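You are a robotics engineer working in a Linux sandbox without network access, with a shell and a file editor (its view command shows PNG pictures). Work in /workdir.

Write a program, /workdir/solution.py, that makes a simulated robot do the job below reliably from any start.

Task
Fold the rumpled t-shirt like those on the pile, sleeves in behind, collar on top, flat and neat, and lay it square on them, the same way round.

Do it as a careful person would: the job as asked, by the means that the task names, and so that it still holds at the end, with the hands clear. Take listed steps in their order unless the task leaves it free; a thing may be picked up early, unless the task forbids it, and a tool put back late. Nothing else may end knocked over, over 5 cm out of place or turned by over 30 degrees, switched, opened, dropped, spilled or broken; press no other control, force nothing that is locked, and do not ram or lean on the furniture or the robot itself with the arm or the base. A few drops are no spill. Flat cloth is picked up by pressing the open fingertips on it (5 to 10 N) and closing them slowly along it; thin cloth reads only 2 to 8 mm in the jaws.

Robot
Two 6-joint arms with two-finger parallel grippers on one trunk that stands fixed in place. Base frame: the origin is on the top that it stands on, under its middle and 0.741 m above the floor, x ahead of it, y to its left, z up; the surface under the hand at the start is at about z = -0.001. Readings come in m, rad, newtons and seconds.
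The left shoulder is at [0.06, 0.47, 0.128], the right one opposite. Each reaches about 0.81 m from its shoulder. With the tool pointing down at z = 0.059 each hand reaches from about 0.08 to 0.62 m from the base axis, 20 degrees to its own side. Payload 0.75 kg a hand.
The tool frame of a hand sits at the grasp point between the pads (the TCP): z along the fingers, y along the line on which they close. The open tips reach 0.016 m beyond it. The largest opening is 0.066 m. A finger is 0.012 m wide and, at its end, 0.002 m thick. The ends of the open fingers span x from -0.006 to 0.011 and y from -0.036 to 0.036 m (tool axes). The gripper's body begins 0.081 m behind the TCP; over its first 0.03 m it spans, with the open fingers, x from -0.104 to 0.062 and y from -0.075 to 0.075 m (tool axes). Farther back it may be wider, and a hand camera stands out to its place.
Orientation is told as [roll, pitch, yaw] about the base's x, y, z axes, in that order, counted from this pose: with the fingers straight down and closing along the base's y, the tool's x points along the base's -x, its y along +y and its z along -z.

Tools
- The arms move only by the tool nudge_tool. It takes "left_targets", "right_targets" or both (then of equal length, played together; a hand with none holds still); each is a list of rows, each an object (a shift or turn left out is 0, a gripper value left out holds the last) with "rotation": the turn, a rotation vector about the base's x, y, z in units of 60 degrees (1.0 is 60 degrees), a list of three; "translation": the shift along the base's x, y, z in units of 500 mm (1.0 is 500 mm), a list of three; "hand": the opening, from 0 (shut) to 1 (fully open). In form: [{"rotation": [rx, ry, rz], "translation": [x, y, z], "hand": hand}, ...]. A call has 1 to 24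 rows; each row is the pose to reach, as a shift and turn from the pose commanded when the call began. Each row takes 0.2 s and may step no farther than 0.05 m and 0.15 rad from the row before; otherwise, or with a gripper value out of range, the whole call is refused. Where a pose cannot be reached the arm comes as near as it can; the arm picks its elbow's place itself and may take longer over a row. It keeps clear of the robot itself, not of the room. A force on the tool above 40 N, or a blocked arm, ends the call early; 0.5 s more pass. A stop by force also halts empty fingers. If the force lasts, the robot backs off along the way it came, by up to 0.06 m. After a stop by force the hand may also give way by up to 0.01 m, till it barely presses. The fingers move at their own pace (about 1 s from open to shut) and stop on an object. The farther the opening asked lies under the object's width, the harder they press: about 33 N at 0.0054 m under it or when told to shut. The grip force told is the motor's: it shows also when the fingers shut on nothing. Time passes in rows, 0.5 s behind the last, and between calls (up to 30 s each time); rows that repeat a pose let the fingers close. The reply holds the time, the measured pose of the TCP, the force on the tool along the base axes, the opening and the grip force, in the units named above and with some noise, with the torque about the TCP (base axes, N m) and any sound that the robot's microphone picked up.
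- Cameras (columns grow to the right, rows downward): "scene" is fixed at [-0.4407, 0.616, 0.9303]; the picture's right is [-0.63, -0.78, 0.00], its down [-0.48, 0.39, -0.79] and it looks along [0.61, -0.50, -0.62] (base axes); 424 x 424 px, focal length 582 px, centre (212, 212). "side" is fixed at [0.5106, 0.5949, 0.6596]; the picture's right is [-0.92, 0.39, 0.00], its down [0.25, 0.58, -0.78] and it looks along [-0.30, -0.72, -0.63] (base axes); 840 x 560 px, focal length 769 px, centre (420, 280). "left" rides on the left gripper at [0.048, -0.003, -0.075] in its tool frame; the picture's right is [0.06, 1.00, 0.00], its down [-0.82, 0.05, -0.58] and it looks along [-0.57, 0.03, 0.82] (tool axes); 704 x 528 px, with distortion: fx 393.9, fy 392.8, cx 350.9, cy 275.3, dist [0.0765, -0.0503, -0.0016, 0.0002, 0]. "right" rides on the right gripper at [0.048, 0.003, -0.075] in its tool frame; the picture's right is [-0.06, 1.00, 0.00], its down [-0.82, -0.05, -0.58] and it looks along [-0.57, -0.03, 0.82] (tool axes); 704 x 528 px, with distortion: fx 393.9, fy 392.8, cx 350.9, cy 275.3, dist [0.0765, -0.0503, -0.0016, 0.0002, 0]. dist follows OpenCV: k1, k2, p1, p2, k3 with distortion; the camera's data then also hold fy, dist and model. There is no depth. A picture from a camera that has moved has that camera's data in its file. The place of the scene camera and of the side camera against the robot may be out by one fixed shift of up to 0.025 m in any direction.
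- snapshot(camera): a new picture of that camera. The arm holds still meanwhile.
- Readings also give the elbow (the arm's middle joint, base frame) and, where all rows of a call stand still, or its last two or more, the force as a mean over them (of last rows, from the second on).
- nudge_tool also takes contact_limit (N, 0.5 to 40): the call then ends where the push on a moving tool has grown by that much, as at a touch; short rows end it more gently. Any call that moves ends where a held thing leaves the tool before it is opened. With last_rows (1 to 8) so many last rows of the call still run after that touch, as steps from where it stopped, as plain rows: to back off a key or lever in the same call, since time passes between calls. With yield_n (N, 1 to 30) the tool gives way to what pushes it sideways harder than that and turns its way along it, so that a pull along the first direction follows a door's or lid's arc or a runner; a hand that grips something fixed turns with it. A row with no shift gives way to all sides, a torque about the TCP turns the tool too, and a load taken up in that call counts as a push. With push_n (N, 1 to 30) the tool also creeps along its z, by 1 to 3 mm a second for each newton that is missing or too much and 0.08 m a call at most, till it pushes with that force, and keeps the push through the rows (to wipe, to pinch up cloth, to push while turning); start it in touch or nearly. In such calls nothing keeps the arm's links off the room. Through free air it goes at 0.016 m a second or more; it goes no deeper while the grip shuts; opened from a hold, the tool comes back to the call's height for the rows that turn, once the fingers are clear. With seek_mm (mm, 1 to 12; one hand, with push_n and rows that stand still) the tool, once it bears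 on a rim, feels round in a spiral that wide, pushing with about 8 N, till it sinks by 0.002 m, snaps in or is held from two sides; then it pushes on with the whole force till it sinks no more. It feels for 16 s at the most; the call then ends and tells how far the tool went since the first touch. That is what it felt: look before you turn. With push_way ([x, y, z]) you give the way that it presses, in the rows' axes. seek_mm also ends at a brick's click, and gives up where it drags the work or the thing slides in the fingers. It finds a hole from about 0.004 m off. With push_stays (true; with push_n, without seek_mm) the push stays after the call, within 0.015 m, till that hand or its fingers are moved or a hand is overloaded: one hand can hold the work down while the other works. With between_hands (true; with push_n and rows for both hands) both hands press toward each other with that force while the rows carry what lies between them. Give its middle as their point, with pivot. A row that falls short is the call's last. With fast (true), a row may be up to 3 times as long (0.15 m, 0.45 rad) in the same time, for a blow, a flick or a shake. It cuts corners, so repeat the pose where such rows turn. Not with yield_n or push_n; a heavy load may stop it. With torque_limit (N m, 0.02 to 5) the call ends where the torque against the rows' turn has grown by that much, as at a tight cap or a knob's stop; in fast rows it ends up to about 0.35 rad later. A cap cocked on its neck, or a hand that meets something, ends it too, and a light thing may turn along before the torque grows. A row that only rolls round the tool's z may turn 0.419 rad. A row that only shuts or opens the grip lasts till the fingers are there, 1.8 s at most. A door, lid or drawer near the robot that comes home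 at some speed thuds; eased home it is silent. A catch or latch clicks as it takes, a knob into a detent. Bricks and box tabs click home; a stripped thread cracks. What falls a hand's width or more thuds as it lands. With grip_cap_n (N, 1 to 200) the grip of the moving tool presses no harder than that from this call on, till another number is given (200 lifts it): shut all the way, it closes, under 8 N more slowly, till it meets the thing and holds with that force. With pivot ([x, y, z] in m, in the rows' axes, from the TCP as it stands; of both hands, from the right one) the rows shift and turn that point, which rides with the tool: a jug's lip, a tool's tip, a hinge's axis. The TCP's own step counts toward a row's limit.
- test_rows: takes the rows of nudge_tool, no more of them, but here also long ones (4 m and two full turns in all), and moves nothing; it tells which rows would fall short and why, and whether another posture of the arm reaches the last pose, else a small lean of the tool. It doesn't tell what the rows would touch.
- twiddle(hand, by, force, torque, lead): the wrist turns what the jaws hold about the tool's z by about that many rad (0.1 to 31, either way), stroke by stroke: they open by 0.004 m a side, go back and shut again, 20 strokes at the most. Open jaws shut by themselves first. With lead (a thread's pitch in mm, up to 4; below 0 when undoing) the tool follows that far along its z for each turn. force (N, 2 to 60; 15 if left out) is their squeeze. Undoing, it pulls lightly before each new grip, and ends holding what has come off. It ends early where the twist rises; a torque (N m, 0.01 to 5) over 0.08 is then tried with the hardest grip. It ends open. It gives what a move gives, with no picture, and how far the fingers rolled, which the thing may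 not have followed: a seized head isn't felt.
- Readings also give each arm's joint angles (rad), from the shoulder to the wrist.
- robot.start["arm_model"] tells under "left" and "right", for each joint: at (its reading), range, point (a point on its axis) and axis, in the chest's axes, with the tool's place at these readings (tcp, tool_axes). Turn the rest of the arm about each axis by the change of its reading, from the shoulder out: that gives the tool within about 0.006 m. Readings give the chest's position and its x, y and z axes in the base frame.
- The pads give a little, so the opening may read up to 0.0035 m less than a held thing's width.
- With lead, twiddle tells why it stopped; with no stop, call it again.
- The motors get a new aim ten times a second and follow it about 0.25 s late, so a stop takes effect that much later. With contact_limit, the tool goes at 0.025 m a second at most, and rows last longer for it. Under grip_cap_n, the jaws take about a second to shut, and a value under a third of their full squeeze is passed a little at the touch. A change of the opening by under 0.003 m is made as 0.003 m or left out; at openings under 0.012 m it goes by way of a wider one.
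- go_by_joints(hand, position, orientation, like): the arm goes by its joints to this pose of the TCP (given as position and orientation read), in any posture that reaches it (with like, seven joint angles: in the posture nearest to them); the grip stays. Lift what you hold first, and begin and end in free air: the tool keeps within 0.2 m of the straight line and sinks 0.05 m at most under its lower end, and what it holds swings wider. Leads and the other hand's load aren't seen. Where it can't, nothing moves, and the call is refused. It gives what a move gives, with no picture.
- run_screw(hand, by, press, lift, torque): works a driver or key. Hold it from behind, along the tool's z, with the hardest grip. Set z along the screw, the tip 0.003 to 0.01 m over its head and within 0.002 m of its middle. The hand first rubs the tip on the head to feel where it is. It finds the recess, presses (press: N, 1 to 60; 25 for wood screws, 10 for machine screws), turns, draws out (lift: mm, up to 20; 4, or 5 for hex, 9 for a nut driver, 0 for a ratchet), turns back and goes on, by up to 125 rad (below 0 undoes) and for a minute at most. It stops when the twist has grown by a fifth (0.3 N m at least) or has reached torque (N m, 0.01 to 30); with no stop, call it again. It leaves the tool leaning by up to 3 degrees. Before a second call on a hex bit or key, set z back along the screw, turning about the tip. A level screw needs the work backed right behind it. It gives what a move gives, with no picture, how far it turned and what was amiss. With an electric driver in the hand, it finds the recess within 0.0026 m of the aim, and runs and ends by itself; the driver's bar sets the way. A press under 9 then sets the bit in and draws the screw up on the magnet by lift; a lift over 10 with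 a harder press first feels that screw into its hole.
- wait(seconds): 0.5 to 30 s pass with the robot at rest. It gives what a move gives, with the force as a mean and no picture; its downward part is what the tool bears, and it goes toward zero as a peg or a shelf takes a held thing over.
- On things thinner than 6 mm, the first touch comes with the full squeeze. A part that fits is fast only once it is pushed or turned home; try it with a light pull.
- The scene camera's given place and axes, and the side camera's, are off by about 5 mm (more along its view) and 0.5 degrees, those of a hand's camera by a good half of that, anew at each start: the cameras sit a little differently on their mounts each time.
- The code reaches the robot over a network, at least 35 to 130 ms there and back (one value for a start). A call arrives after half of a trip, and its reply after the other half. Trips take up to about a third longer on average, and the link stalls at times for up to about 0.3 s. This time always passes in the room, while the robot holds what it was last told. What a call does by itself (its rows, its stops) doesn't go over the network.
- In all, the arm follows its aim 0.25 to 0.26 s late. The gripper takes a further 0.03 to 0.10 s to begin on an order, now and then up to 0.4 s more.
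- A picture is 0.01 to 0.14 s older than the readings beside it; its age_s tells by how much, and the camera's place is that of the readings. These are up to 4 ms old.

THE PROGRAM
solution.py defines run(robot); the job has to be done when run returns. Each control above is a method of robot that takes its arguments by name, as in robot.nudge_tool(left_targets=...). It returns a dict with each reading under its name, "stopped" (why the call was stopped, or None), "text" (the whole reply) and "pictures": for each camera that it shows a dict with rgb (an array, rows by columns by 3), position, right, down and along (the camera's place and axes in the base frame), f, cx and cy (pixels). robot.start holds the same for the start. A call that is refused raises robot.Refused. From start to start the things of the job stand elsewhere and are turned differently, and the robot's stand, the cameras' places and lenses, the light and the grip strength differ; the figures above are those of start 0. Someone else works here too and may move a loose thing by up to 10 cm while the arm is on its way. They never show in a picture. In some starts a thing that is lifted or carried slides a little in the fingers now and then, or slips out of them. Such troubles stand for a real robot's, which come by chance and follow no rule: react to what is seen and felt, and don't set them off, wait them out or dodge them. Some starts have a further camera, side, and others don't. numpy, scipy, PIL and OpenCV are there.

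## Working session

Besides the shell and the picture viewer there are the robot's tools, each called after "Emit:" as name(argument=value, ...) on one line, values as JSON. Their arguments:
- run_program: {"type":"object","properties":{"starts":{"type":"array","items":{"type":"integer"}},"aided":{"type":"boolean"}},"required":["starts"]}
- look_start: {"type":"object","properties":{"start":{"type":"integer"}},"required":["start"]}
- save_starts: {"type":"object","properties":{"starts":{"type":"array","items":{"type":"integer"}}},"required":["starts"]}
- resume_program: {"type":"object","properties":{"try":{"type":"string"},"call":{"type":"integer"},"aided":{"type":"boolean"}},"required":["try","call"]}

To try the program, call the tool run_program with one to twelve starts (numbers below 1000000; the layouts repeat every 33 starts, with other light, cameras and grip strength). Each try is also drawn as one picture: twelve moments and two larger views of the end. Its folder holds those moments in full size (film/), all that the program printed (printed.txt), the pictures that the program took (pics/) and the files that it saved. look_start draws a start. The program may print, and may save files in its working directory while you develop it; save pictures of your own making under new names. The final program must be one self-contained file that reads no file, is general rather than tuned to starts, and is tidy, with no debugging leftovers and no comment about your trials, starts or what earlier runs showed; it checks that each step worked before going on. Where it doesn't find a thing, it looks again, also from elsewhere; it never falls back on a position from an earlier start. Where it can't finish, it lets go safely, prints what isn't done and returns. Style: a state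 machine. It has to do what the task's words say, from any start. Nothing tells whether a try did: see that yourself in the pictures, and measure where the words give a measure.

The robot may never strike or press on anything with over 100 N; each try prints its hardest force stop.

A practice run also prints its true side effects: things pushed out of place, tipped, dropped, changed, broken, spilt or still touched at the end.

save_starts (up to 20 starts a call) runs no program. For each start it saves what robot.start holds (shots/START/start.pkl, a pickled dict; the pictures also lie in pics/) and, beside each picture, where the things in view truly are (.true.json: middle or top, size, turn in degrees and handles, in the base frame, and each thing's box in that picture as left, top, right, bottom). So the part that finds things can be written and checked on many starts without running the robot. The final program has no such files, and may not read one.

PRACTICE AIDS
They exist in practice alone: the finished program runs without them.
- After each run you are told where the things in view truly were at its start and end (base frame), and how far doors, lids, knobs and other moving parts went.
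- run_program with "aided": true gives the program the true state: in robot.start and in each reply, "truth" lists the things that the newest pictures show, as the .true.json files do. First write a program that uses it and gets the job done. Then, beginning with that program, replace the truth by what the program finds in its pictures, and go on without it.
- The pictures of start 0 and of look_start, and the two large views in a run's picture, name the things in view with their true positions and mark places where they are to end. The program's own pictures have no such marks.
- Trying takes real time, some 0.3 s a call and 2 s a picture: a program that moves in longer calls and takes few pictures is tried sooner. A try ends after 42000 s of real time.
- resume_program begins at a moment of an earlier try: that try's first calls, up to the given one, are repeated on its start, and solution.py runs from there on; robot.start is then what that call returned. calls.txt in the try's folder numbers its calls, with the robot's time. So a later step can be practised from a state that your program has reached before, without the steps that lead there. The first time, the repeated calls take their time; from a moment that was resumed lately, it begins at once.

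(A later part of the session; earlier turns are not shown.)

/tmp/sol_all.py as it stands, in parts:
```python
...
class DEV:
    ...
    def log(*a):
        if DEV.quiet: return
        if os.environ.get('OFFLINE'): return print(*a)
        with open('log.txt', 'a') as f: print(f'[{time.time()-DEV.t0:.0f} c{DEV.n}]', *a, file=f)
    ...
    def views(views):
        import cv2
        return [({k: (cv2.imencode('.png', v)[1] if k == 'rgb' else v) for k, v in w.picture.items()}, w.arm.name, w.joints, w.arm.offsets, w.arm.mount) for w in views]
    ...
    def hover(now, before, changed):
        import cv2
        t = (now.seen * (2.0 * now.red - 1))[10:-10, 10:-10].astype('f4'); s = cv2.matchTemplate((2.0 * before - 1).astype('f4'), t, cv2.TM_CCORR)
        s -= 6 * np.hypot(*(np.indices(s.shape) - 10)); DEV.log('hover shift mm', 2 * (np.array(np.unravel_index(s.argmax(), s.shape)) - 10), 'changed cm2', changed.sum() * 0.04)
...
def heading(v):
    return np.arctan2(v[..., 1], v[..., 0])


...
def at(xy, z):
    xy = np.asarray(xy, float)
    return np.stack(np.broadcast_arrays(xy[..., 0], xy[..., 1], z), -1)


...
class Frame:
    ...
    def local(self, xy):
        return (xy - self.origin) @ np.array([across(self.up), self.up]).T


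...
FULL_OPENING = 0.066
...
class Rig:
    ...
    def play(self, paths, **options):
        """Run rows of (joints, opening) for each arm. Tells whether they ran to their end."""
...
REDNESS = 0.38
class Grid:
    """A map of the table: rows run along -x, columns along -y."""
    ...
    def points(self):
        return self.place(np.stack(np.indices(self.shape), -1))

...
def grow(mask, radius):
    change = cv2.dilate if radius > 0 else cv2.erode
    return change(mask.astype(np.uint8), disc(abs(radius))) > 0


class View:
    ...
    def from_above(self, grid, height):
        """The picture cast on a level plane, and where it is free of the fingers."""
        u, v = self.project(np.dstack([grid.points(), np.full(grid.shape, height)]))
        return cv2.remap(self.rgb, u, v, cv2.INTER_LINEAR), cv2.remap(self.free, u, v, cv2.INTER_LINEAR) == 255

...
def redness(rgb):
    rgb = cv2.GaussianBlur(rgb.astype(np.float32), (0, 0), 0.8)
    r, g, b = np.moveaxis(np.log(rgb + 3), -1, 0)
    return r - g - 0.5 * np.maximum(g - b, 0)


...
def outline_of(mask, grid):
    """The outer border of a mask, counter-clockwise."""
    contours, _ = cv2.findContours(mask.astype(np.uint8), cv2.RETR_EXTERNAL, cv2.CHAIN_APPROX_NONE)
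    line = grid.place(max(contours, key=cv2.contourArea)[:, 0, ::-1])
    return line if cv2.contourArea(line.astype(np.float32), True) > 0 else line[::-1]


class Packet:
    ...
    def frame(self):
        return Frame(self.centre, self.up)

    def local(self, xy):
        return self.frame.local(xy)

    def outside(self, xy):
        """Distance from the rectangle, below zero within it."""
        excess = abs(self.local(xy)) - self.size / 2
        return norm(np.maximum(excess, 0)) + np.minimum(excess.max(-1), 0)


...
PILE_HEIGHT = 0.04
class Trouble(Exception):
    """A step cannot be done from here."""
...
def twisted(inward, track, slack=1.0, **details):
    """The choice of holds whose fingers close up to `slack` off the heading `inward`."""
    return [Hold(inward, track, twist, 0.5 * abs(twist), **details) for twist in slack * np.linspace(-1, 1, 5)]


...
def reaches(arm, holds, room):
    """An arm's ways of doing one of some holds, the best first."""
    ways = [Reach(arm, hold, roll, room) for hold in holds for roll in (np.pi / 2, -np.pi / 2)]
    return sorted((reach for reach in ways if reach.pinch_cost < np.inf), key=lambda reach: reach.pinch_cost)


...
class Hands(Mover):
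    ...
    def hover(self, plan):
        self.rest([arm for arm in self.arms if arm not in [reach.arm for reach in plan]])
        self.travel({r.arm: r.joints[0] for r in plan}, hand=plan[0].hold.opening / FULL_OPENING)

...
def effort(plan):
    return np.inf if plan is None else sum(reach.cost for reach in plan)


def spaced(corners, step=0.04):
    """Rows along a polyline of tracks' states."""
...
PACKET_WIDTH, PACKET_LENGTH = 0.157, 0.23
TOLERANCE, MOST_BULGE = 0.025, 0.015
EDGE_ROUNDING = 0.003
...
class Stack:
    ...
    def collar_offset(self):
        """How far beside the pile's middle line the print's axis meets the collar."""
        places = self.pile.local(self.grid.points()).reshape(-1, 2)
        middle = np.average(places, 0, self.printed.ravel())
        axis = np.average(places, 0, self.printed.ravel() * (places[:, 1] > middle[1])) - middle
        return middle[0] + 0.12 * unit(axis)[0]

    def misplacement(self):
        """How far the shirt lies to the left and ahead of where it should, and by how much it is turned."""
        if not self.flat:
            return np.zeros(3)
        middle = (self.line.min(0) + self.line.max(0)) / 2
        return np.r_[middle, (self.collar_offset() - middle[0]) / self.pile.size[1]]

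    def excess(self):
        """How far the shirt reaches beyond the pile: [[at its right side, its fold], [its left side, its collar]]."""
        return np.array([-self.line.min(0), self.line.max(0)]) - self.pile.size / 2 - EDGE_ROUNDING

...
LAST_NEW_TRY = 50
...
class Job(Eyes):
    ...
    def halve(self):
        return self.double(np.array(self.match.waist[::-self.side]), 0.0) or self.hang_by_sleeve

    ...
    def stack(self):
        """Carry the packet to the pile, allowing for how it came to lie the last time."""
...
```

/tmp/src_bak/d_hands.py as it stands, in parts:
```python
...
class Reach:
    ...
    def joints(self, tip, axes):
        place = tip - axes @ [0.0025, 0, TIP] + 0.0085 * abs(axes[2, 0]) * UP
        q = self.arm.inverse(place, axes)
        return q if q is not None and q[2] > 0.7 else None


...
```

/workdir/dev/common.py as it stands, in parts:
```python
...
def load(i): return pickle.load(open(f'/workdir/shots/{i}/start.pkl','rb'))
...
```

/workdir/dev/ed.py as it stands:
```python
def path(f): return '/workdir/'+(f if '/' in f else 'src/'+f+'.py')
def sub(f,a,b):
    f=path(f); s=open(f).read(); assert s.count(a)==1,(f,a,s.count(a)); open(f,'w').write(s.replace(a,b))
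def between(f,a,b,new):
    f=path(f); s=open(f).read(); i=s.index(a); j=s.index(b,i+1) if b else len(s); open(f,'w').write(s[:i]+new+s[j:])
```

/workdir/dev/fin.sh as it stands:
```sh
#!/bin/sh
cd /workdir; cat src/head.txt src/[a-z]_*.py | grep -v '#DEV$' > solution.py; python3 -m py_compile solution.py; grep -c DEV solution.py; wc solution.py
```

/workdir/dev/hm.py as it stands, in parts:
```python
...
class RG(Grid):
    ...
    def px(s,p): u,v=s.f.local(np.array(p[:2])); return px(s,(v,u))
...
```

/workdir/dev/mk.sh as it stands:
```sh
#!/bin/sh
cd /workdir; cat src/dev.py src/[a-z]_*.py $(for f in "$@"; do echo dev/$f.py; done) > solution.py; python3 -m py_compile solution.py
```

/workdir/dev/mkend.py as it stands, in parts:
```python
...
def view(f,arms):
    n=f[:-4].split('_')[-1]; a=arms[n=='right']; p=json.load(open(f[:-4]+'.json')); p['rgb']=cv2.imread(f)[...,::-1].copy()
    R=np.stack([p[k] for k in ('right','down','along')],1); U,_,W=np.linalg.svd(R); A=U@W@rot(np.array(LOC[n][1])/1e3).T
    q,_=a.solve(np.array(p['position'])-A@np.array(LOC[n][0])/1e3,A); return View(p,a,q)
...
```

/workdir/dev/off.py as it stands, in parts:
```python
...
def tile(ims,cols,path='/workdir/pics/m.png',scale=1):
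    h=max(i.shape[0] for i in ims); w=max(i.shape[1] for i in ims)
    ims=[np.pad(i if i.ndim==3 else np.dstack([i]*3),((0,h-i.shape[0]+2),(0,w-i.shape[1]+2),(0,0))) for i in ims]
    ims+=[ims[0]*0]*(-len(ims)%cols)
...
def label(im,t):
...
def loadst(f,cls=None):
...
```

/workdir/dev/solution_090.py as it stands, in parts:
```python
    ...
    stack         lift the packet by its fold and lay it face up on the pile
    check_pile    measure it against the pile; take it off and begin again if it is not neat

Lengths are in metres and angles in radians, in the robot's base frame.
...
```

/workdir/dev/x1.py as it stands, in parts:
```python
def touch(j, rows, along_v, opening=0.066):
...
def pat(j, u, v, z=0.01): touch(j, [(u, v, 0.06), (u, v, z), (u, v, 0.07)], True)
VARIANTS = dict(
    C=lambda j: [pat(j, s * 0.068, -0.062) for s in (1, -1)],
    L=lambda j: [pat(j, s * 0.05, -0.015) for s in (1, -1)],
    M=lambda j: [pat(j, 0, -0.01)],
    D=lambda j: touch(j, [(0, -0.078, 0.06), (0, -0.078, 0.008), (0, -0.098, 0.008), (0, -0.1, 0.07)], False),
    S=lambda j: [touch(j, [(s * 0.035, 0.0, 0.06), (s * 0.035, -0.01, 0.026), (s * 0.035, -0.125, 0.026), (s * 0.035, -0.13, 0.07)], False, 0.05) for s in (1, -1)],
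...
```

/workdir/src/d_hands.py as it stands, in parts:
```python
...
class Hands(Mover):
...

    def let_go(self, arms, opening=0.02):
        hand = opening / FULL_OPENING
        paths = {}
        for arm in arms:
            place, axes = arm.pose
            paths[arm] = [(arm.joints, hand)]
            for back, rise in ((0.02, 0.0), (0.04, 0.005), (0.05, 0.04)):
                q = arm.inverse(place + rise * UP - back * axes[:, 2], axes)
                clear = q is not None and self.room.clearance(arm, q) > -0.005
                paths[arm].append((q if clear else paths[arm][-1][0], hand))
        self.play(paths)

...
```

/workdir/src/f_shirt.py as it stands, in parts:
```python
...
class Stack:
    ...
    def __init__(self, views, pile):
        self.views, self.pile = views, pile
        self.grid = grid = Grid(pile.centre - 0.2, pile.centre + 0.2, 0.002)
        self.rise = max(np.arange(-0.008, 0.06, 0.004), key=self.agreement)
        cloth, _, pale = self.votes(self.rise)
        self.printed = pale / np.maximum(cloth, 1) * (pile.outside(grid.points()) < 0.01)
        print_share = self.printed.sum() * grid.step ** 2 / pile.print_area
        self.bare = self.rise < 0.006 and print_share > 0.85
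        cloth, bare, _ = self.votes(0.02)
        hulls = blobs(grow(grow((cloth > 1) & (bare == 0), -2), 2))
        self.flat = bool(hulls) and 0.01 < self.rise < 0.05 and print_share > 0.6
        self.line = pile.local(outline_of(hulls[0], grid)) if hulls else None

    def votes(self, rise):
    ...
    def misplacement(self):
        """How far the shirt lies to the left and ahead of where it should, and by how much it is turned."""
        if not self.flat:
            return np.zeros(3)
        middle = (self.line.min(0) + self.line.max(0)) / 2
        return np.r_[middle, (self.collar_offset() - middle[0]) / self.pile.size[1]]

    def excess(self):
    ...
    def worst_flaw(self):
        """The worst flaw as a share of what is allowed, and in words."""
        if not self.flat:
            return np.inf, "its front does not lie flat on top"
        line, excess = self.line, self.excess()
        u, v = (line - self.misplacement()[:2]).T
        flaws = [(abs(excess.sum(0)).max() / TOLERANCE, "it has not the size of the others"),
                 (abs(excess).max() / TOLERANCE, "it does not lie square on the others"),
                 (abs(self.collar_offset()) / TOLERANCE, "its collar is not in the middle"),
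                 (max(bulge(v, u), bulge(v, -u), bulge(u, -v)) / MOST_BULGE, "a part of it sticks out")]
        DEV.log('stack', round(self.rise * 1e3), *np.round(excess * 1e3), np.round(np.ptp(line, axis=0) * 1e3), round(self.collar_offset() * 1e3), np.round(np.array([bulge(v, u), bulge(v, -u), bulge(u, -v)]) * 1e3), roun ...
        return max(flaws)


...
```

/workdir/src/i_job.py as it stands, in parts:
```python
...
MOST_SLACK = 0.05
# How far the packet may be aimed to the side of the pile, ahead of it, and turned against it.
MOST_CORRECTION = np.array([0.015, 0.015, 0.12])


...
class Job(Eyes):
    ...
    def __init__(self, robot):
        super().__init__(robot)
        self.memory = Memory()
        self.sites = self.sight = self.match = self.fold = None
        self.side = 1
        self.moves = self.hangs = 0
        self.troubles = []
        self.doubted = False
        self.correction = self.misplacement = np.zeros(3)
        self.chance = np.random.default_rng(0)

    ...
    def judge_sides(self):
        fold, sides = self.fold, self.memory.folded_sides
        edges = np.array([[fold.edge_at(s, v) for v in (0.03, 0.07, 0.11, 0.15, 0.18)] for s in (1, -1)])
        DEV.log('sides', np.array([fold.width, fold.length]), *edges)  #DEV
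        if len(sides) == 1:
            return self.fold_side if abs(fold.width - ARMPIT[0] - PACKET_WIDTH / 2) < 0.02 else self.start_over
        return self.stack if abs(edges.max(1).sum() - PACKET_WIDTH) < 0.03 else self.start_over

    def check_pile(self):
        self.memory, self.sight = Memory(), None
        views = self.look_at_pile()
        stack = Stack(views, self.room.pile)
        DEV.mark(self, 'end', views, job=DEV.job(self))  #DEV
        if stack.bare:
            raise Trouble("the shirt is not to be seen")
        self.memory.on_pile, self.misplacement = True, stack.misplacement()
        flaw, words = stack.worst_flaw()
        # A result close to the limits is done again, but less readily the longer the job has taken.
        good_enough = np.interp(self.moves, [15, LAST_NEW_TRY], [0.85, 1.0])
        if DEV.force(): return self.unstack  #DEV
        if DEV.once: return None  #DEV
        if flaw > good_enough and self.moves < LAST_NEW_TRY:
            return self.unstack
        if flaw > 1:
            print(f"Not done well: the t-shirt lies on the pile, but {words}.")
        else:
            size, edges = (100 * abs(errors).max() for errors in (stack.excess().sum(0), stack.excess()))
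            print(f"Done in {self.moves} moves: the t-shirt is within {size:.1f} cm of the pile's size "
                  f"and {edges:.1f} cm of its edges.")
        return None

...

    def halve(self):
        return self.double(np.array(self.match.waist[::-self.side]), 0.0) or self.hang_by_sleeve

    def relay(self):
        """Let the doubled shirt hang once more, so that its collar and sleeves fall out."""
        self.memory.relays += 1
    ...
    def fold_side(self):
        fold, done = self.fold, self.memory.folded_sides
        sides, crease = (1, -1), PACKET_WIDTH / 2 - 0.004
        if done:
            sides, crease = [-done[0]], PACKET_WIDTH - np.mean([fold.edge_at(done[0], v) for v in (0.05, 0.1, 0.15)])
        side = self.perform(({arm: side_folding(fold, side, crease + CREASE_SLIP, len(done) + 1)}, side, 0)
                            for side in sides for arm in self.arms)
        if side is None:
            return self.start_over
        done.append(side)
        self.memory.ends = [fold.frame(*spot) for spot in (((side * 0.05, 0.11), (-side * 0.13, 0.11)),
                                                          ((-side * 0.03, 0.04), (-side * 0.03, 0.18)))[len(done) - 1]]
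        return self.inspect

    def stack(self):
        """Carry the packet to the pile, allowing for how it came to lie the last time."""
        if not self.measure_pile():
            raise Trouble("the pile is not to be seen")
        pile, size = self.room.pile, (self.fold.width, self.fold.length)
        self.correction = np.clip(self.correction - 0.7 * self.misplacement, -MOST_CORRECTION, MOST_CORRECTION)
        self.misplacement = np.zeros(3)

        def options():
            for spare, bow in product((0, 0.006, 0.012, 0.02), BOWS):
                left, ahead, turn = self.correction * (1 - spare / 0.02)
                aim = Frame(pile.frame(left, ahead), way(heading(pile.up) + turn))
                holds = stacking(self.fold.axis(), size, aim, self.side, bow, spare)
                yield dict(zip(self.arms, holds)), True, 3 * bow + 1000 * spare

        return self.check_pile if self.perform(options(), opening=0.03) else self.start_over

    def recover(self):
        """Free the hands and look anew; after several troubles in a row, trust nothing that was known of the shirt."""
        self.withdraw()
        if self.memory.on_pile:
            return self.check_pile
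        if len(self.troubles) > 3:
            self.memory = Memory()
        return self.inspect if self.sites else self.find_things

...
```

Emit:
resume_program(try="089_start130", call=224, aided=true)

```text
start 130: the program ran to its end; ended at 631 s after 121 calls; force stops 0; side effects: none; picture: runs/092_start130/film.png
truly, at the start (base frame, m): red t-shirt middle [0.184, -0.171, 0.019], its own corners (two of the hem, then the upper outer ends) [[0.24, -0.166, 0.0], [0.179, -0.176, -0.001], [0.174, -0.102, -0.002], [0.188, -0.294, -0.001]], the middle of its top edge [0.129, -0.189, -0.001], 22% lying open; cleaner bottle middle [0.494, 0.831, 0.044], turned 83.0 degrees; suede brush middle [0.419, 0.87, 0.014], turned 173.0 degrees
truly, at the end (base frame, m): red t-shirt middle [0.335, 0.051, 0.05], its own corners (two of the hem, then the upper outer ends) [[0.241, 0.004, 0.042], [0.257, 0.092, 0.043], [0.344, 0.088, 0.04], [0.317, 0.059, 0.04]], the middle of its top edge [0.212, 0.059, 0.041], 30% lying open; folded red t-shirt middle [0.316, 0.055, 0.028], turned 84.0 degrees; folded red t-shirt middle [0.306, 0.053, 0.007], turned 82.0 degrees
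```

```bash
cd /workdir/dev && grep -E "RES|stack|CRASH|TROUBLE" ../runs/092_start130/log.txt;  grep -E " 0\.0[4-7][0-9]* *\] err" ../runs/092_start130/moves.txt | sed 's/.*err/err/' | cut -c1-45 | head -6; python3 hm.py 4 ../runs/092_start130/st*.pkl
```

```text
[177 c258] RES A top 37 mid [ -3.432 -20.347] 16.4 neck [  0.104 100.017]
[177 c258] stack 24 [2. 0.] [ 11. -10.] [199. 218.] 2 [5. 2. 6.] 0.5
[358 c295] RES B top 36 mid [ -3.32  -19.353] 15.4 neck [  1.322 101.892]
[358 c295] stack 24 [3. 0.] [11. -8.] [200. 220.] 1 [5. 3. 5.] 0.53
[515 c329] RES A top 33 mid [ -3.432 -20.347] 15.4 neck [  1.322 101.892]
[516 c329] stack 24 [3. 3.] [11. -6.] [201. 224.] 3 [3. 3. 3.] 0.58
[560 c345] RES D top 35 mid [ -3.657 -22.334] 15.4 neck [  2.204 100.786]
[561 c345] stack 24 [3. 8.] [11. -9.] [201. 226.] 7 [3. 3. 2.] 0.58
err [ 4.  2. -2.] F [2.0, -0.8, 5.6] op 1.00 
err [ 3.  4. -1.] F [1.4, -2.1, 9.0] op 1.00 
err [ 1. -4.  1.] F [-0.8, -2.5, 10.8] op 1.0
err [-0. -0.  3.] F [1.7, -2.6, 13.4] op 1.00
err [0. 1. 2.] F [2.7, -2.9, 14.3] op 1.00 0.
err [ 2. -2.  2.] F [0.0, 1.2, 9.8] op 1.00 0
```

View /workdir/pics/m.png

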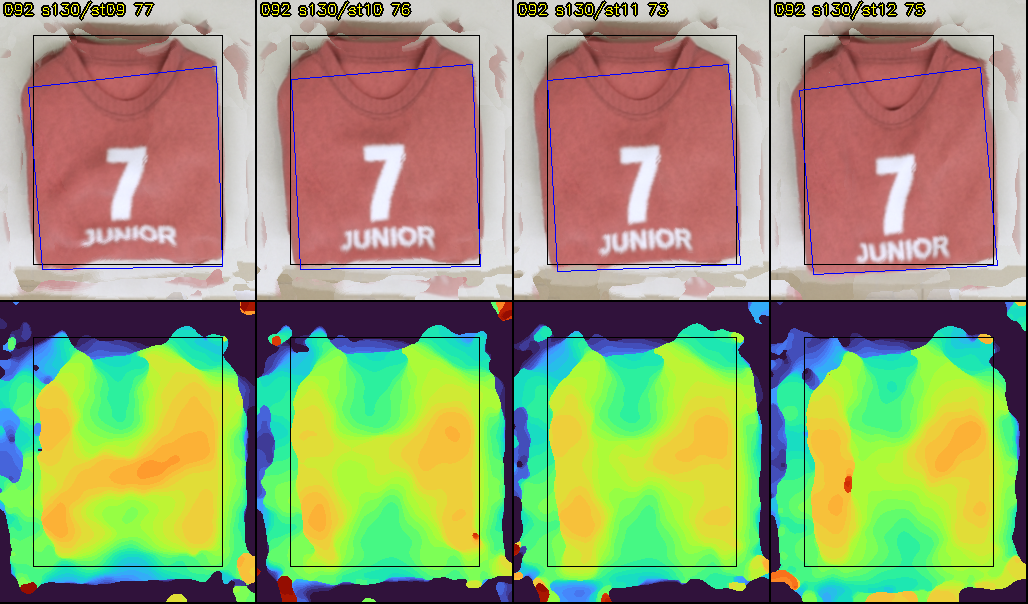

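```bash
cd /workdir; sed -n '1,44p;76,84p' src/b_vision.py; sed -n '1,24p' src/f_shirt.py; grep -n "class Packet" -A22 src/*.py | cut -d- -f3- ; grep -n "EDGE_ROUNDING =\|TOLERANCE\b.*=\|MOST_BULGE.*=\|PILE_HEIGHT =" -B1 src/*.py; grep -n PACKET_WIDTH src/*.py | cut -c1-150
```

```text
# ---------------------------------------------------------------- pictures

# Where the open fingers show in a hand camera, as shares of the picture's width and height.
FINGER_OUTLINES = (np.array([[0, 0.40], [0.325, 0.30], [0.35, 0.44], [0.195, 1], [0, 1]]),
                   np.array([[1, 0.33], [0.675, 0.275], [0.66, 0.44], [0.805, 1], [1, 1]]))
REDNESS = 0.38


class Grid:
    """A map of the table: rows run along -x, columns along -y."""

    def __init__(self, low, high, step):
        self.high, self.step = np.asarray(high, float), step
        self.shape = tuple(np.round((self.high - low) / step).astype(int))

    def points(self):
        return self.place(np.stack(np.indices(self.shape), -1))

    def place(self, cell):
        return self.high - np.asarray(cell) * self.step

    def cell(self, place):
        return (self.high - np.asarray(place)) / self.step

    def sample(self, image, place):
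        cell = np.moveaxis(self.cell(place), -1, 0)
        return ndimage.map_coordinates(image, cell, order=1, mode="nearest")

    def polygon(self, corners):
        image = np.zeros(self.shape, np.uint8)
        cv2.fillPoly(image, [np.round(self.cell(corners)[:, ::-1] * 16).astype(np.int32)], 1, shift=4)
        return image > 0


def disc(radius):
    size = 2 * int(round(radius)) + 1
    return cv2.getStructuringElement(cv2.MORPH_ELLIPSE, (size, size))


def grow(mask, radius):
    change = cv2.dilate if radius > 0 else cv2.erode
    return change(mask.astype(np.uint8), disc(abs(radius))) > 0


    def from_above(self, grid, height):
        """The picture cast on a level plane, and where it is free of the fingers."""
        u, v = self.project(np.dstack([grid.points(), np.full(grid.shape, height)]))
        return cv2.remap(self.rgb, u, v, cv2.INTER_LINEAR), cv2.remap(self.free, u, v, cv2.INTER_LINEAR) == 255

    def table_colour(self):
        rgb, free = self.from_above(Grid((-0.1, -0.6), (0.5, 0.6), 0.008), 0.0)
        pixels = rgb[free & (redness(rgb) < REDNESS)].astype(np.float32)
        if len(pixels) < 20:
# ---------------------------------------------------------------- the shirt

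# Half the outline of the flat shirt: across from its middle line, and up from the hem.
HEM, ARMPIT, CUFF, SLEEVE, SHOULDER, NECK, COLLAR = HALF_OUTLINE = np.array(
    [(0.157, 0), (0.161, 0.252), (0.192, 0.25), (0.232, 0.32), (0.135, 0.384), (0.06, 0.416), (0.05, 0.428)])
OUTLINE = np.vstack([HALF_OUTLINE, HALF_OUTLINE[::-1] * [-1, 1]])
# The print on its front: the lettering, then the number above it.
PRINT = np.array([(-0.05, 0.24), (-0.05, 0.21), (0.05, 0.21), (0.05, 0.24),
                  (0.02, 0.245), (0.02, 0.33), (-0.02, 0.33), (-0.02, 0.245)])
LETTERS_FOOT = 0.219
WAIST = 0.194
FLAT_SLEEVE = (0.247, 0.126)
SPAN = 0.444
DIAGONAL = 0.5
PACKET_WIDTH, PACKET_LENGTH = 0.157, 0.23
TOLERANCE, MOST_BULGE = 0.025, 0.015
EDGE_ROUNDING = 0.003


class Corner:
    """A convex corner of an outline: its tip, the way into the cloth, and its angle in degrees."""

    def __init__(self, tip, inward, angle):
        self.tip, self.inward, self.angle = tip, inward, angle
src/b_vision.py:247:class Packet:
    """A folded shirt seen from above: a rectangle whose `up` points to the collar."""

    def __init__(self, mask, printed, grid, top):
        self.top = top
        line = outline_of(mask, grid)
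        _, sides, angle = cv2.minAreaRect(line.astype(np.float32))
        up = way(np.radians(angle + 90 * (sides[1] > sides[0])))
        for _ in range(2):
            u, v = line @ across(up), line @ up
            middle = abs(v - (v.max() + v.min()) / 2) < 0.36 * np.ptp(v)
            flanks = [middle & (s * (u - u.mean()) > 0) for s in (-1, 1)]
            up = unit(up + np.mean([np.polyfit(v[k], u[k], 1)[0] for k in flanks]) * across(up))
        self.print_area = printed.sum() * grid.step ** 2
        print_place = grid.points()[printed if printed.any() else mask].mean(0)
        if (print_place - grid.points()[mask].mean(0)) @ up > 0:
            up = -up
        u, v = line @ across(up), line @ up
        low, high = np.percentile(np.c_[u, v], [2, 98], axis=0)
        self.up, self.size = up, high - low + grid.step
        self.centre = (low + high) / 2 @ np.array([across(up), up])
        self.fill = mask.sum() * grid.step ** 2 / self.size.prod()

src/c_motion.py-4-PLATE_FRONT, PLATE_INNER, PLATE_HEIGHT, TURRET = 0.168, 0.36, 0.008, 0.097
src/c_motion.py:5:PILE_HEIGHT = 0.04
--
src/f_shirt.py-15-PACKET_WIDTH, PACKET_LENGTH = 0.157, 0.23
src/f_shirt.py:16:TOLERANCE, MOST_BULGE = 0.025, 0.015
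src/f_shirt.py:17:EDGE_ROUNDING = 0.003
src/f_shirt.py:15:PACKET_WIDTH, PACKET_LENGTH = 0.157, 0.23
src/i_job.py:151:            return self.fold_side if abs(fold.width - ARMPIT[0] - PACKET_WIDTH / 2) < 0.02 else self.start_over
src/i_job.py:152:        return self.stack if abs(edges.max(1).sum() - PACKET_WIDTH) < 0.03 else self.start_over
src/i_job.py:300:            holds = stacking(packet, (PACKET_WIDTH, PACKET_LENGTH), self.room.pile.frame, self.side, 0.03)
src/i_job.py:326:        sides, crease = (1, -1), PACKET_WIDTH / 2 - 0.004
src/i_job.py:328:            sides, crease = [-done[0]], PACKET_WIDTH - np.mean([fold.edge_at(done[0], v) for v in (0.05, 0.1, 0.15)])
```

```bash
cd /workdir/dev && cat > e_rel.py <<'EOF'
from ed import *
sub('b_vision','''class Packet:
''','''def relief(views, grid, heights):
    """The height of the cloth in each cell: the one at which its grain agrees best between the views."""
    def blur(image, width):
        return cv2.GaussianBlur(image, (0, 0), width)

    def grain(view, height):
        rgb, free = view.from_above(grid, height)
        light = np.log(rgb.sum(2, np.float32) + 20)
        fine = blur(light, 0.6) - blur(light, 2)
        cloth = grow(grow(redness(rgb) > REDNESS, 7), -9)
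        return fine / (np.sqrt(blur(fine ** 2, 2)) + 0.004) * (cloth & grow(free, -3))

    scores = []
    for height in heights:
        grains = np.array([grain(view, height) for view in views])
        agreement = blur(grains.sum(0) ** 2 - (grains ** 2).sum(0), 3)
        scores.append(agreement + 0.5 * blur(agreement, 7))
    return heights[ndimage.median_filter(ndimage.gaussian_filter1d(scores, 1, axis=0).argmax(0), 5)]


class Packet:
''')
EOF
PYTHONPATH=. python3 e_rel.py && cat > r5.py <<'EOF'
from off import *
import hm,time
D=pickle.load(open('r1.pkl','rb')); out={}
for key in list(D)+['092_130:9','092_130:11']:
    run,rest=key.split('_'); s,k=rest.split(':'); E,V,st=loadst(f'/workdir/runs/{run}_start{s}/st%02d.pkl'%int(k)); P=E.room.pile
    g=hm.RG(P.centre,P.up,0.15,0.0015); t=time.time(); H=relief(V,g,P.top+np.arange(-0.012,0.065,0.002))-P.top
    out[key]=((H*1e3).astype('f2'),st['truth'] and (st['truth']['top_z']-P.top)*1e3,P.size)
print(time.time()-t); pickle.dump(out,open('r5.pkl','wb'))
EOF
time python3 r5.py && cat > r6.py <<'EOF'
from r2 import *
N=pickle.load(open('r5.pkl','rb')); X={}
for k,(H,top,size) in N.items():
    H=H.astype('f4'); depth=np.minimum(size[0]/2-abs(Uu),Vv+size[1]/2); body=Vv<0.05
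    X[k]=(top or 0,np.percentile(H[body&(depth>0.005)],99),np.percentile(np.r_[np.zeros(200),depth[body&(H<8)&(depth>0)]],97)*1e3+3)
A=np.array([x for x in X.values() if x[0]]); print(np.corrcoef(A.T)[0,1],np.percentile(A[:,0]-A[:,1],[0,10,50,90,100])); print(np.sort([x[2] for x in X.values()]).round())
ks=sorted(D,key=lambda k:-X[k][2])[:16]+sorted([k for k in D if X[k][0]],key=lambda k:X[k][0]-X[k][1])[:4]+['090_7844:99','090_8916:99','090_1876:99','090_5613:99']; ims=[]
for k in ks:
    h=cv2.applyColorMap(np.clip(N[k][0].astype('f4')/60*255,0,255).astype('u1'),cv2.COLORMAP_TURBO)[...,::-1].copy(); C=D[k][1].copy()
    for i in (C,h): cv2.rectangle(i,px(g,(0.1145,0.0945)),px(g,(-0.1145,-0.0945)),(255,255,255) if i is h else (0,0,0))
    ims.append(label(np.vstack([C[12:-12],h[12:-12]]),k[2:]+' %d %d %d'%X[k]))
tile(ims,8)
EOF
python3 r6.py
```

```text
0.717137336730957
0.5009564081414909 [-20.648  -7.278   1.58    5.891  13.299]
[ 3.  7.  7.  8.  8.  8.  8.  9.  9.  9. 10. 10. 10. 10. 10. 10. 10. 11. 11. 11. 11. 12. 13. 13. 14. 14. 14. 14. 14. 14. 14. 15. 15. 15. 15. 16. 16. 16. 16. 16. 17. 17. 17. 17. 18. 18. 18. 18. 18.
 18. 18. 19. 19. 19. 20. 20. 20. 21. 22. 22. 22. 22. 22. 23. 23. 24. 24. 26. 26. 28. 28. 28. 30. 31. 32. 33. 34. 40. 48. 52. 58. 64. 83. 85. 89. 90.]
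real	1m2.354s
user	1m1.483s
sys	0m0.388s
```

View /workdir/pics/m.png

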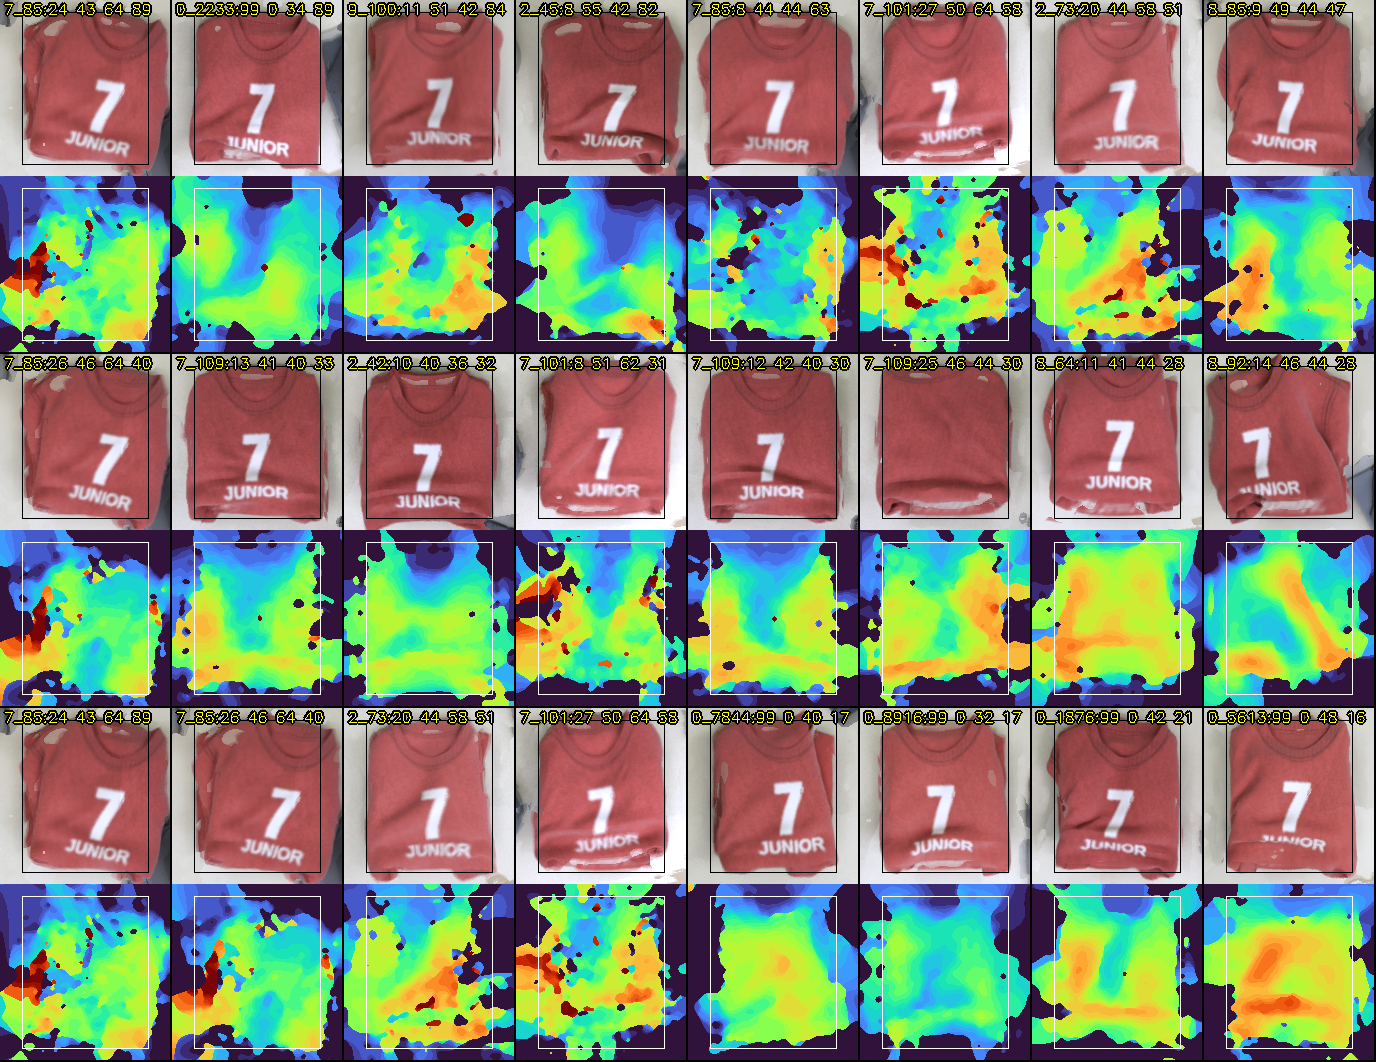

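```bash
cd /workdir/dev && cat > e_rel2.py <<'EOF'
from ed import *
sub('b_vision','''blur(light, 0.6) - blur(light, 2)
        cloth = grow(grow(redness(rgb) > REDNESS, 7), -9)
        return fine / (np.sqrt(blur(fine ** 2, 2)) + 0.004)''','''blur(light, 0.7) - blur(light, 2.5)
        cloth = grow(grow(redness(rgb) > REDNESS, 6), -9)
        return fine / (np.sqrt(blur(fine ** 2, 2.5)) + 0.004)''')
sub('b_vision','''        agreement = blur(grains.sum(0) ** 2 - (grains ** 2).sum(0), 3)
        scores.append(agreement + 0.5 * blur(agreement, 7))
    return heights[ndimage.median_filter(ndimage.gaussian_filter1d(scores, 1, axis=0).argmax(0), 5)]
''','''        scores.append(grains.sum(0) ** 2 - (grains ** 2).sum(0))
    return heights[ndimage.gaussian_filter(scores, (1, 5, 5)).argmax(0)]
''')
EOF
PYTHONPATH=. python3 e_rel2.py && cat > r7.py <<'EOF'
from off import *
import time
D=pickle.load(open('r1.pkl','rb')); X={}
for key in list(D)+['092_130:9','092_130:11']:
    run,rest=key.split('_'); s,k=rest.split(':'); E,V,st=loadst(f'/workdir/runs/{run}_start{s}/st%02d.pkl'%int(k)); P=E.room.pile
    if not st['truth']: continue
    g=Grid(P.centre-.16,P.centre+.16,0.002); t=time.time(); H=relief(V,g,P.top+np.arange(0,0.07,0.002))-P.top; h=H[P.outside(g.points())<-0.02]*1e3
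    X[key]=((st['truth']['top_z']-P.top)*1e3,(st['truth']['centre'][2]-P.top)*1e3,np.percentile(h,95),np.median(h))
A=np.array(list(X.values())); print(time.time()-t,np.corrcoef(A.T),np.percentile(A[:,0]-A[:,2],[0,10,50,90,100]),np.sort(A[:,2]).round(),X['092_130:9'],X['092_130:11'],X['089_130:8'],sep='\n')
EOF
python3 r7.py
```

```text
0.37316107749938965
[[1.    0.489 0.417 0.057]
 [0.489 1.    0.538 0.465]
 [0.417 0.538 1.    0.647]
 [0.057 0.465 0.647 1.   ]]
[-3.578  1.18   5.701 10.854 25.299]
[30. 30. 30. 32. 32. 32. 32. 34. 34. 34. 34. 34. 34. 34. 34. 34. 34. 34. 34. 34. 36. 36. 36. 36. 36. 36. 36. 36. 36. 36. 36. 36. 36. 38. 38. 38. 38. 38. 38. 38. 38. 38. 38. 38. 38. 38. 38. 38. 40.
 40. 40. 40. 40. 40. 40. 40. 40. 40. 40. 40. 40. 40. 42. 42. 42. 42. 42. 42. 44. 44. 44. 44. 46. 54.]
(np.float64(37.42190825865174), np.float64(16.421908258651744), np.float64(37.99999999999999), np.float64(30.0))
(np.float64(33.421908258651754), np.float64(15.42190825865175), np.float64(36.00000000000001), np.float64(26.000000000000004))
(np.float64(50.421908258651754), np.float64(20.421908258651747), np.float64(54.00000000000001), np.float64(36.00000000000001))
```

```bash
cd /workdir/dev && cat > e_pat.py <<'EOF'
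from ed import *
sub('head.txt'.join(['src/','']),'''    check_pile    measure it against the pile; take it off and begin again if it is not neat
''','''    pat           pat it flat
    check_pile    measure it against the pile; take it off and begin again if it is not neat
''')
sub('d_hands','''    def let_go(self, arms, opening=0.02):''','''    def press(self, plan):
        """Follow the tracks with empty, open fingers."""
        self.hover(plan)
        if not self.play({r.arm: [(q, 1.0) for q in r.joints[2:]] for r in plan}):
            self.play({r.arm: [(r.joints[0], 1.0)] for r in plan})
            raise Trouble("an arm was stopped")

    def let_go(self, arms, opening=0.02):''')
sub('f_shirt','PACKET_WIDTH, PACKET_LENGTH = 0.157, 0.23','PACKET_WIDTH, PACKET_LENGTH = 0.152, 0.23')
sub('f_shirt','''        self.flat = bool(hulls) and 0.01 < self.rise < 0.05 and print_share > 0.6
        self.line = pile.local(outline_of(hulls[0], grid)) if hulls else None
''','''        self.face_up = bool(hulls) and 0.006 < self.rise < 0.05 and print_share > 0.6
        self.line = pile.local(outline_of(hulls[0], grid)) if hulls else None
''')
sub('f_shirt','''        self.bare = self.rise < 0.006 and print_share > 0.85
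''','''        heights = relief(views, grid, pile.top + np.arange(-0.008, 0.07, 0.002))
        self.thickness = np.percentile(heights[pile.outside(grid.points()) < -0.02], 95) - pile.top
        self.bare = self.rise < 0.006 and print_share > 0.85
''')
sub('f_shirt','''        """How far the shirt lies to the left and ahead of where it should, and by how much it is turned."""
        if not self.flat:
            return np.zeros(3)
''','''        """By how much the shirt lies too far to the left, too far ahead, turned, and too wide."""
        if not self.face_up:
            return np.zeros(4)
''')
sub('f_shirt','''/ self.pile.size[1]]
''','''/ self.pile.size[1], self.excess()[:, 0].sum()]
''')
sub('f_shirt','''        if not self.flat:
            return np.inf, "its front does not lie flat on top"''','''        if not self.face_up:
            return np.inf, "its front does not lie on top"''')
sub('f_shirt','''                 (abs(self.collar_offset())''','''                 ((self.thickness - FOLDED_THICKNESS) / TOLERANCE, "it does not lie flat"),
                 (abs(self.collar_offset())''')
sub('f_shirt','''EDGE_ROUNDING = 0.003
''','''FOLDED_THICKNESS, EDGE_ROUNDING = 0.021, 0.003
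''')
sub('f_shirt',"DEV.log('stack', round(self.rise * 1e3),","DEV.log('stack', round(self.rise * 1e3), round(self.thickness * 1e3),")
open('/workdir/src/h_tracks.py','a').write('''def patting(spot, up):
    """Press the open fingertips on the shirt that lies on the pile, and lift them again."""
    stroke_down_and_up = spaced([(*spot, PILE_HEIGHT + z) for z in (0.05, 0.006, 0.006, 0.006, 0.085)], 0.015)
    return twisted(heading(up), np.vstack([at(spot, 0), stroke_down_and_up]), 0.2, opening=FULL_OPENING,
                   stiffness=((2, 2), (0.5, 0.5), (1, 1)))


''')
sub('i_job','''# How far the packet may be aimed to the side of the pile, ahead of it, and turned against it.
MOST_CORRECTION = np.array([0.015, 0.015, 0.12])
''','''# How far the packet may be aimed to the side of the pile, ahead of it and turned against it, and folded narrower.
MOST_CORRECTION = np.array([0.015, 0.015, 0.12, 0.012])
# Where one half of the folded shirt is patted, from its middle.
PATS = ((0.012, -0.033), (0.06, -0.04), (0.028, 0.005), (0.068, 0.0), (0.05, -0.015), (0.03, -0.05), (0.068, -0.062))
''')
sub('i_job','self.moves = self.hangs = 0','self.moves = self.hangs = self.pattings = 0')
sub('i_job','self.correction = self.misplacement = np.zeros(3)','self.correction = self.misplacement = np.zeros(4)')
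sub('i_job','''        self.correction = np.clip(self.correction - 0.7 * self.misplacement, -MOST_CORRECTION, MOST_CORRECTION)
        self.misplacement = np.zeros(3)
''','''        self.pattings = 0
''')
sub('i_job','''        """Carry the packet to the pile, allowing for how it came to lie the last time."""''','''        """Carry the packet to the pile."""''')
sub('i_job','left, ahead, turn = self.correction * (1','left, ahead, turn = self.correction[:3] * (1')
sub('i_job','''    def halve(self):
''','''    def halve(self):
        """Begin to fold, allowing for how the shirt came to lie on the pile the last time."""
        self.correction = np.clip(self.correction - 0.4 * self.misplacement, -MOST_CORRECTION, MOST_CORRECTION)
        self.misplacement = np.zeros(4)
''')
sub('i_job','''        fold, done = self.fold, self.memory.folded_sides
        sides, crease = (1, -1), PACKET_WIDTH / 2 - 0.004
        if done:
            sides, crease = [-done[0]], PACKET_WIDTH - np.mean(''','''        fold, done, width = self.fold, self.memory.folded_sides, PACKET_WIDTH + self.correction[3]
        sides, crease = (1, -1), width / 2 - 0.004
        if done:
            sides, crease = [-done[0]], width - np.mean(''')
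sub('i_job','''        fold, sides = self.fold, self.memory.folded_sides
''','''        fold, sides, width = self.fold, self.memory.folded_sides, PACKET_WIDTH + self.correction[3]
''')
sub('i_job','ARMPIT[0] - PACKET_WIDTH / 2) < 0.02','ARMPIT[0] - width / 2) < 0.02')
sub('i_job','sum() - PACKET_WIDTH) < 0.03','sum() - width) < 0.03')
sub('i_job','''        # A result close to the limits''','''        hopeful = stack.face_up and (flaw < 1.5 or self.moves >= LAST_NEW_TRY)
        if hopeful and self.pattings < (2 if stack.thickness > 0.037 else 1):
            return self.pat
        # A result close to the limits''')
sub('i_job','''    def recover(self):''','''    def pat(self):
        """Pat the shirt flat from its middle outwards, keeping to one hand as far as that reaches."""
        pile, last_arm = self.room.pile, None
        self.pattings += 1
        for (u, v), side in product(PATS, (1, -1)):
            spot = pile.frame(*(self.misplacement[:2] + (side * u, v)))
            plans = [plan for arm in self.arms if (plan := self.plan({arm: patting(spot, pile.up)}))]
            if plans:
                plan = min(plans, key=lambda found: effort(found) + (found[0].arm is not last_arm))
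                last_arm = plan[0].arm
                self.press(plan)
        self.rest(self.arms)
        self.moves += 1
        return self.check_pile

    def recover(self):''')
EOF
PYTHONPATH=. python3 e_pat.py && grep -n "\.flat\b" ../src/*.py; tail -c 700 ../src/h_tracks.py; cat > t70.py <<'EOF'
from off import *
import time
DEV.quiet=True
for f in sorted(glob.glob('/workdir/runs/090_*/st99.pkl'))+[sorted(glob.glob(d+'/st*.pkl'))[-1] for d in sorted(glob.glob('/workdir/runs/089_*'))]:
    E,V,st=loadst(f,Job); L=[]; E.press=lambda p:L.append(p[0]); E.rest=lambda a:0; t=time.time(); E.pat()
    print(f.split('/')[-2],''.join(r.arm.name[0] if r.roll>0 else r.arm.name[0].upper() for r in L),round(max(r.cost for r in L),1),round(max(abs(r.leans).max() for r in L),2),round(time.time()-t,1))
EOF
python3 t70.py; grep -h "sides" ../runs/08[89]*/log.txt | sed 's/.*sides//' | awk '{gsub(/[][]/," "); m1=0;m2=0; for(i=3;i<=7;i++) if($i>m1)m1=$i; for(i=8;i<=12;i++) if($i>m2)m2=$i; if($1>0.2) a=a" "int(($1-0.161-0.0785)*1000); else b=b" "int((m1+m2-0.157)*1000)} END{print a; print b}'
```

```text
 1),
                    stiffness=((8, 2), (0.3, 0.08), (4, 1)))

    return [[hold(track, sign, slant, splay)
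             for slant in (0.4, 0.8, 1.1) for splay in (0.2, 0.55, 0.9, 1.25) if splay > slant - 0.6]
            for track, sign in zip(both_tracks(states, 0.035, 0.8 + give), (side, -side))]


def patting(spot, up):
    """Press the open fingertips on the shirt that lies on the pile, and lift them again."""
    stroke_down_and_up = spaced([(*spot, PILE_HEIGHT + z) for z in (0.05, 0.006, 0.006, 0.006, 0.085)], 0.015)
    return twisted(heading(up), np.vstack([at(spot, 0), stroke_down_and_up]), 0.2, opening=FULL_OPENING,
                   stiffness=((2, 2), (0.5, 0.5), (1, 1)))


090_start1372 LLLLLLLLLLLLLL 0.8 0.27 0.9
090_start1876 RRRRRRRRRRRRRR 0.0 0.0 0.7
090_start2233 RRRRRRRRRRRRRR 0.9 0.4 0.9
090_start2617 RRRRRRRRRRRRRR 0.0 0.0 1.0
090_start4101 RRRRRRRRRRRRRR 0.0 0.0 0.7
090_start5613 LLLlLLLlLLLLLl 0.0 0.0 0.6
090_start7459 RRRRRRRRRRRRRR 0.0 0.0 0.6
090_start7483 LLLLLLLLLLLLLL 0.0 0.0 1.0
090_start7844 LLLLLLLLLLLLLL 0.0 0.0 1.1
090_start8916 RRRRRRRRRRRRrR 0.1 0.0 0.6
090_start9467 RRRRRRRRRRRRRR 0.0 0.0 1.0
090_start9748 LLLLLLLLLLLLLL 0.0 0.0 1.1
089_start100 RRRRRRRRRRRRRR 0.0 0.0 0.7
089_start111 RRRRRRRRRRRRRR 0.0 0.0 1.2
089_start112 LLLLLLLLLLLLLL 0.0 0.0 1.2
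089_start118 LLLLLLLLLLLLLL 0.9 0.4 0.9
089_start123 RRRRRRRRRRRRRR 0.0 0.0 0.9
089_start125 RRRRRRRRRRRRRR 0.3 0.2 0.4
089_start126 RRRRRRRRRRRRRR 0.0 0.0 0.8
089_start128 LLLLLLLLLLLLLL 0.0 0.0 1.1
089_start130 lllLlLlLlLlllL 0.4 0.2 1.1
089_start158 RRRRRRRRRRRRRR 0.3 0.2 0.4
089_start161 RRRRRRRRRRRRRR 0.0 0.0 1.0
089_start191 RRRRRRRRRRRRRR 0.3 0.2 0.4
 -6 -5 -4 -5 7 -10 -6 10 0 -16 -1 -6 -11 -2 -15 0 -6 1 -9 -23 -5 6 -2 5
 -157 -157 13 -157 -157 19 -157 -157 16 -157 -157 4 -157 -157 22 -157 -157 13 -157 -157 16 -157 -157 4 -157 -157 10 -157 -157 8 -157 -157 5 -157 -157 9 -157 -157 8 -157 -157 19 -157 -157 3 -157 -157 8 -157 -157 17 -157 -157 10 -157 -157 17 -157 -157 -157 4 -157 -157 8 -157 -157 8 -157 -157 10
```

```bash
cd /workdir/dev; cat > x2.py <<'EOF'


VARIANTS.update(P=lambda j: j.pat(),
    E=lambda j: [touch(j, [(0.13, v, 0.06), (0.13, v, 0.004), (0.086, v, 0.004), (0.086, v, 0.004), (0.12, v, 0.004), (0.12, v, 0.08)], True) for v in (0.02, -0.055)],
    F=lambda j: [pat(j, u, v, 0.006) for u, v in ((0.05, -0.015), (0.068, -0.062))])
EOF
sh mk.sh x1 x2 && echo "PEF" > queue.txt
```

```text
(no output)
```

Emit:
resume_program(try="089_start130", call=224, aided=true)

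```text
start 130: the program ran to its end; ended at 609 s after 81 calls; force stops 0; side effects: none; picture: runs/093_start130/film.png
truly, at the start (base frame, m): red t-shirt middle [0.184, -0.171, 0.019], its own corners (two of the hem, then the upper outer ends) [[0.24, -0.166, 0.0], [0.179, -0.176, -0.001], [0.174, -0.102, -0.002], [0.188, -0.294, -0.001]], the middle of its top edge [0.129, -0.189, -0.001], 22% lying open; cleaner bottle middle [0.494, 0.831, 0.044], turned 83.0 degrees; suede brush middle [0.419, 0.87, 0.014], turned 173.0 degrees
truly, at the end (base frame, m): red t-shirt middle [0.334, 0.055, 0.05], its own corners (two of the hem, then the upper outer ends) [[0.24, 0.01, 0.041], [0.258, 0.1, 0.045], [0.345, 0.09, 0.04], [0.318, 0.063, 0.04]], the middle of its top edge [0.213, 0.066, 0.041], 30% lying open; folded red t-shirt middle [0.317, 0.058, 0.028], turned 84.0 degrees; folded red t-shirt middle [0.307, 0.055, 0.007], turned 81.0 degrees
```

```bash
cd /workdir/dev && grep -E "RES|stack|CRASH|TROUBLE" ../runs/093_start130/log.txt; python3 hm.py 6 ../runs/093_start130/st*.pkl
```

```text
[308 c264] RES P top 34 mid [ -4.426 -20.234] 15.4 neck [ -0.777 101.123]
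[309 c264] stack 24 36 [5. 4.] [12. -8.] [204. 224.] -1 [7. 3. 4.] 0.69
[355 c284] RES E top 36 mid [ -7.519 -20.891] 15.4 neck [ -4.752 101.572]
[356 c284] stack 24 36 [7. 4.] [ 6. -9.] [199. 222.] -3 [8. 4. 4.] 0.6
[436 c305] RES F top 34 mid [ -7.519 -20.891] 15.4 neck [ -4.864 100.579]
[437 c305] stack 24 36 [7. 6.] [ 6. -8.] [200. 226.] -3 [5. 4. 4.] 0.6
```

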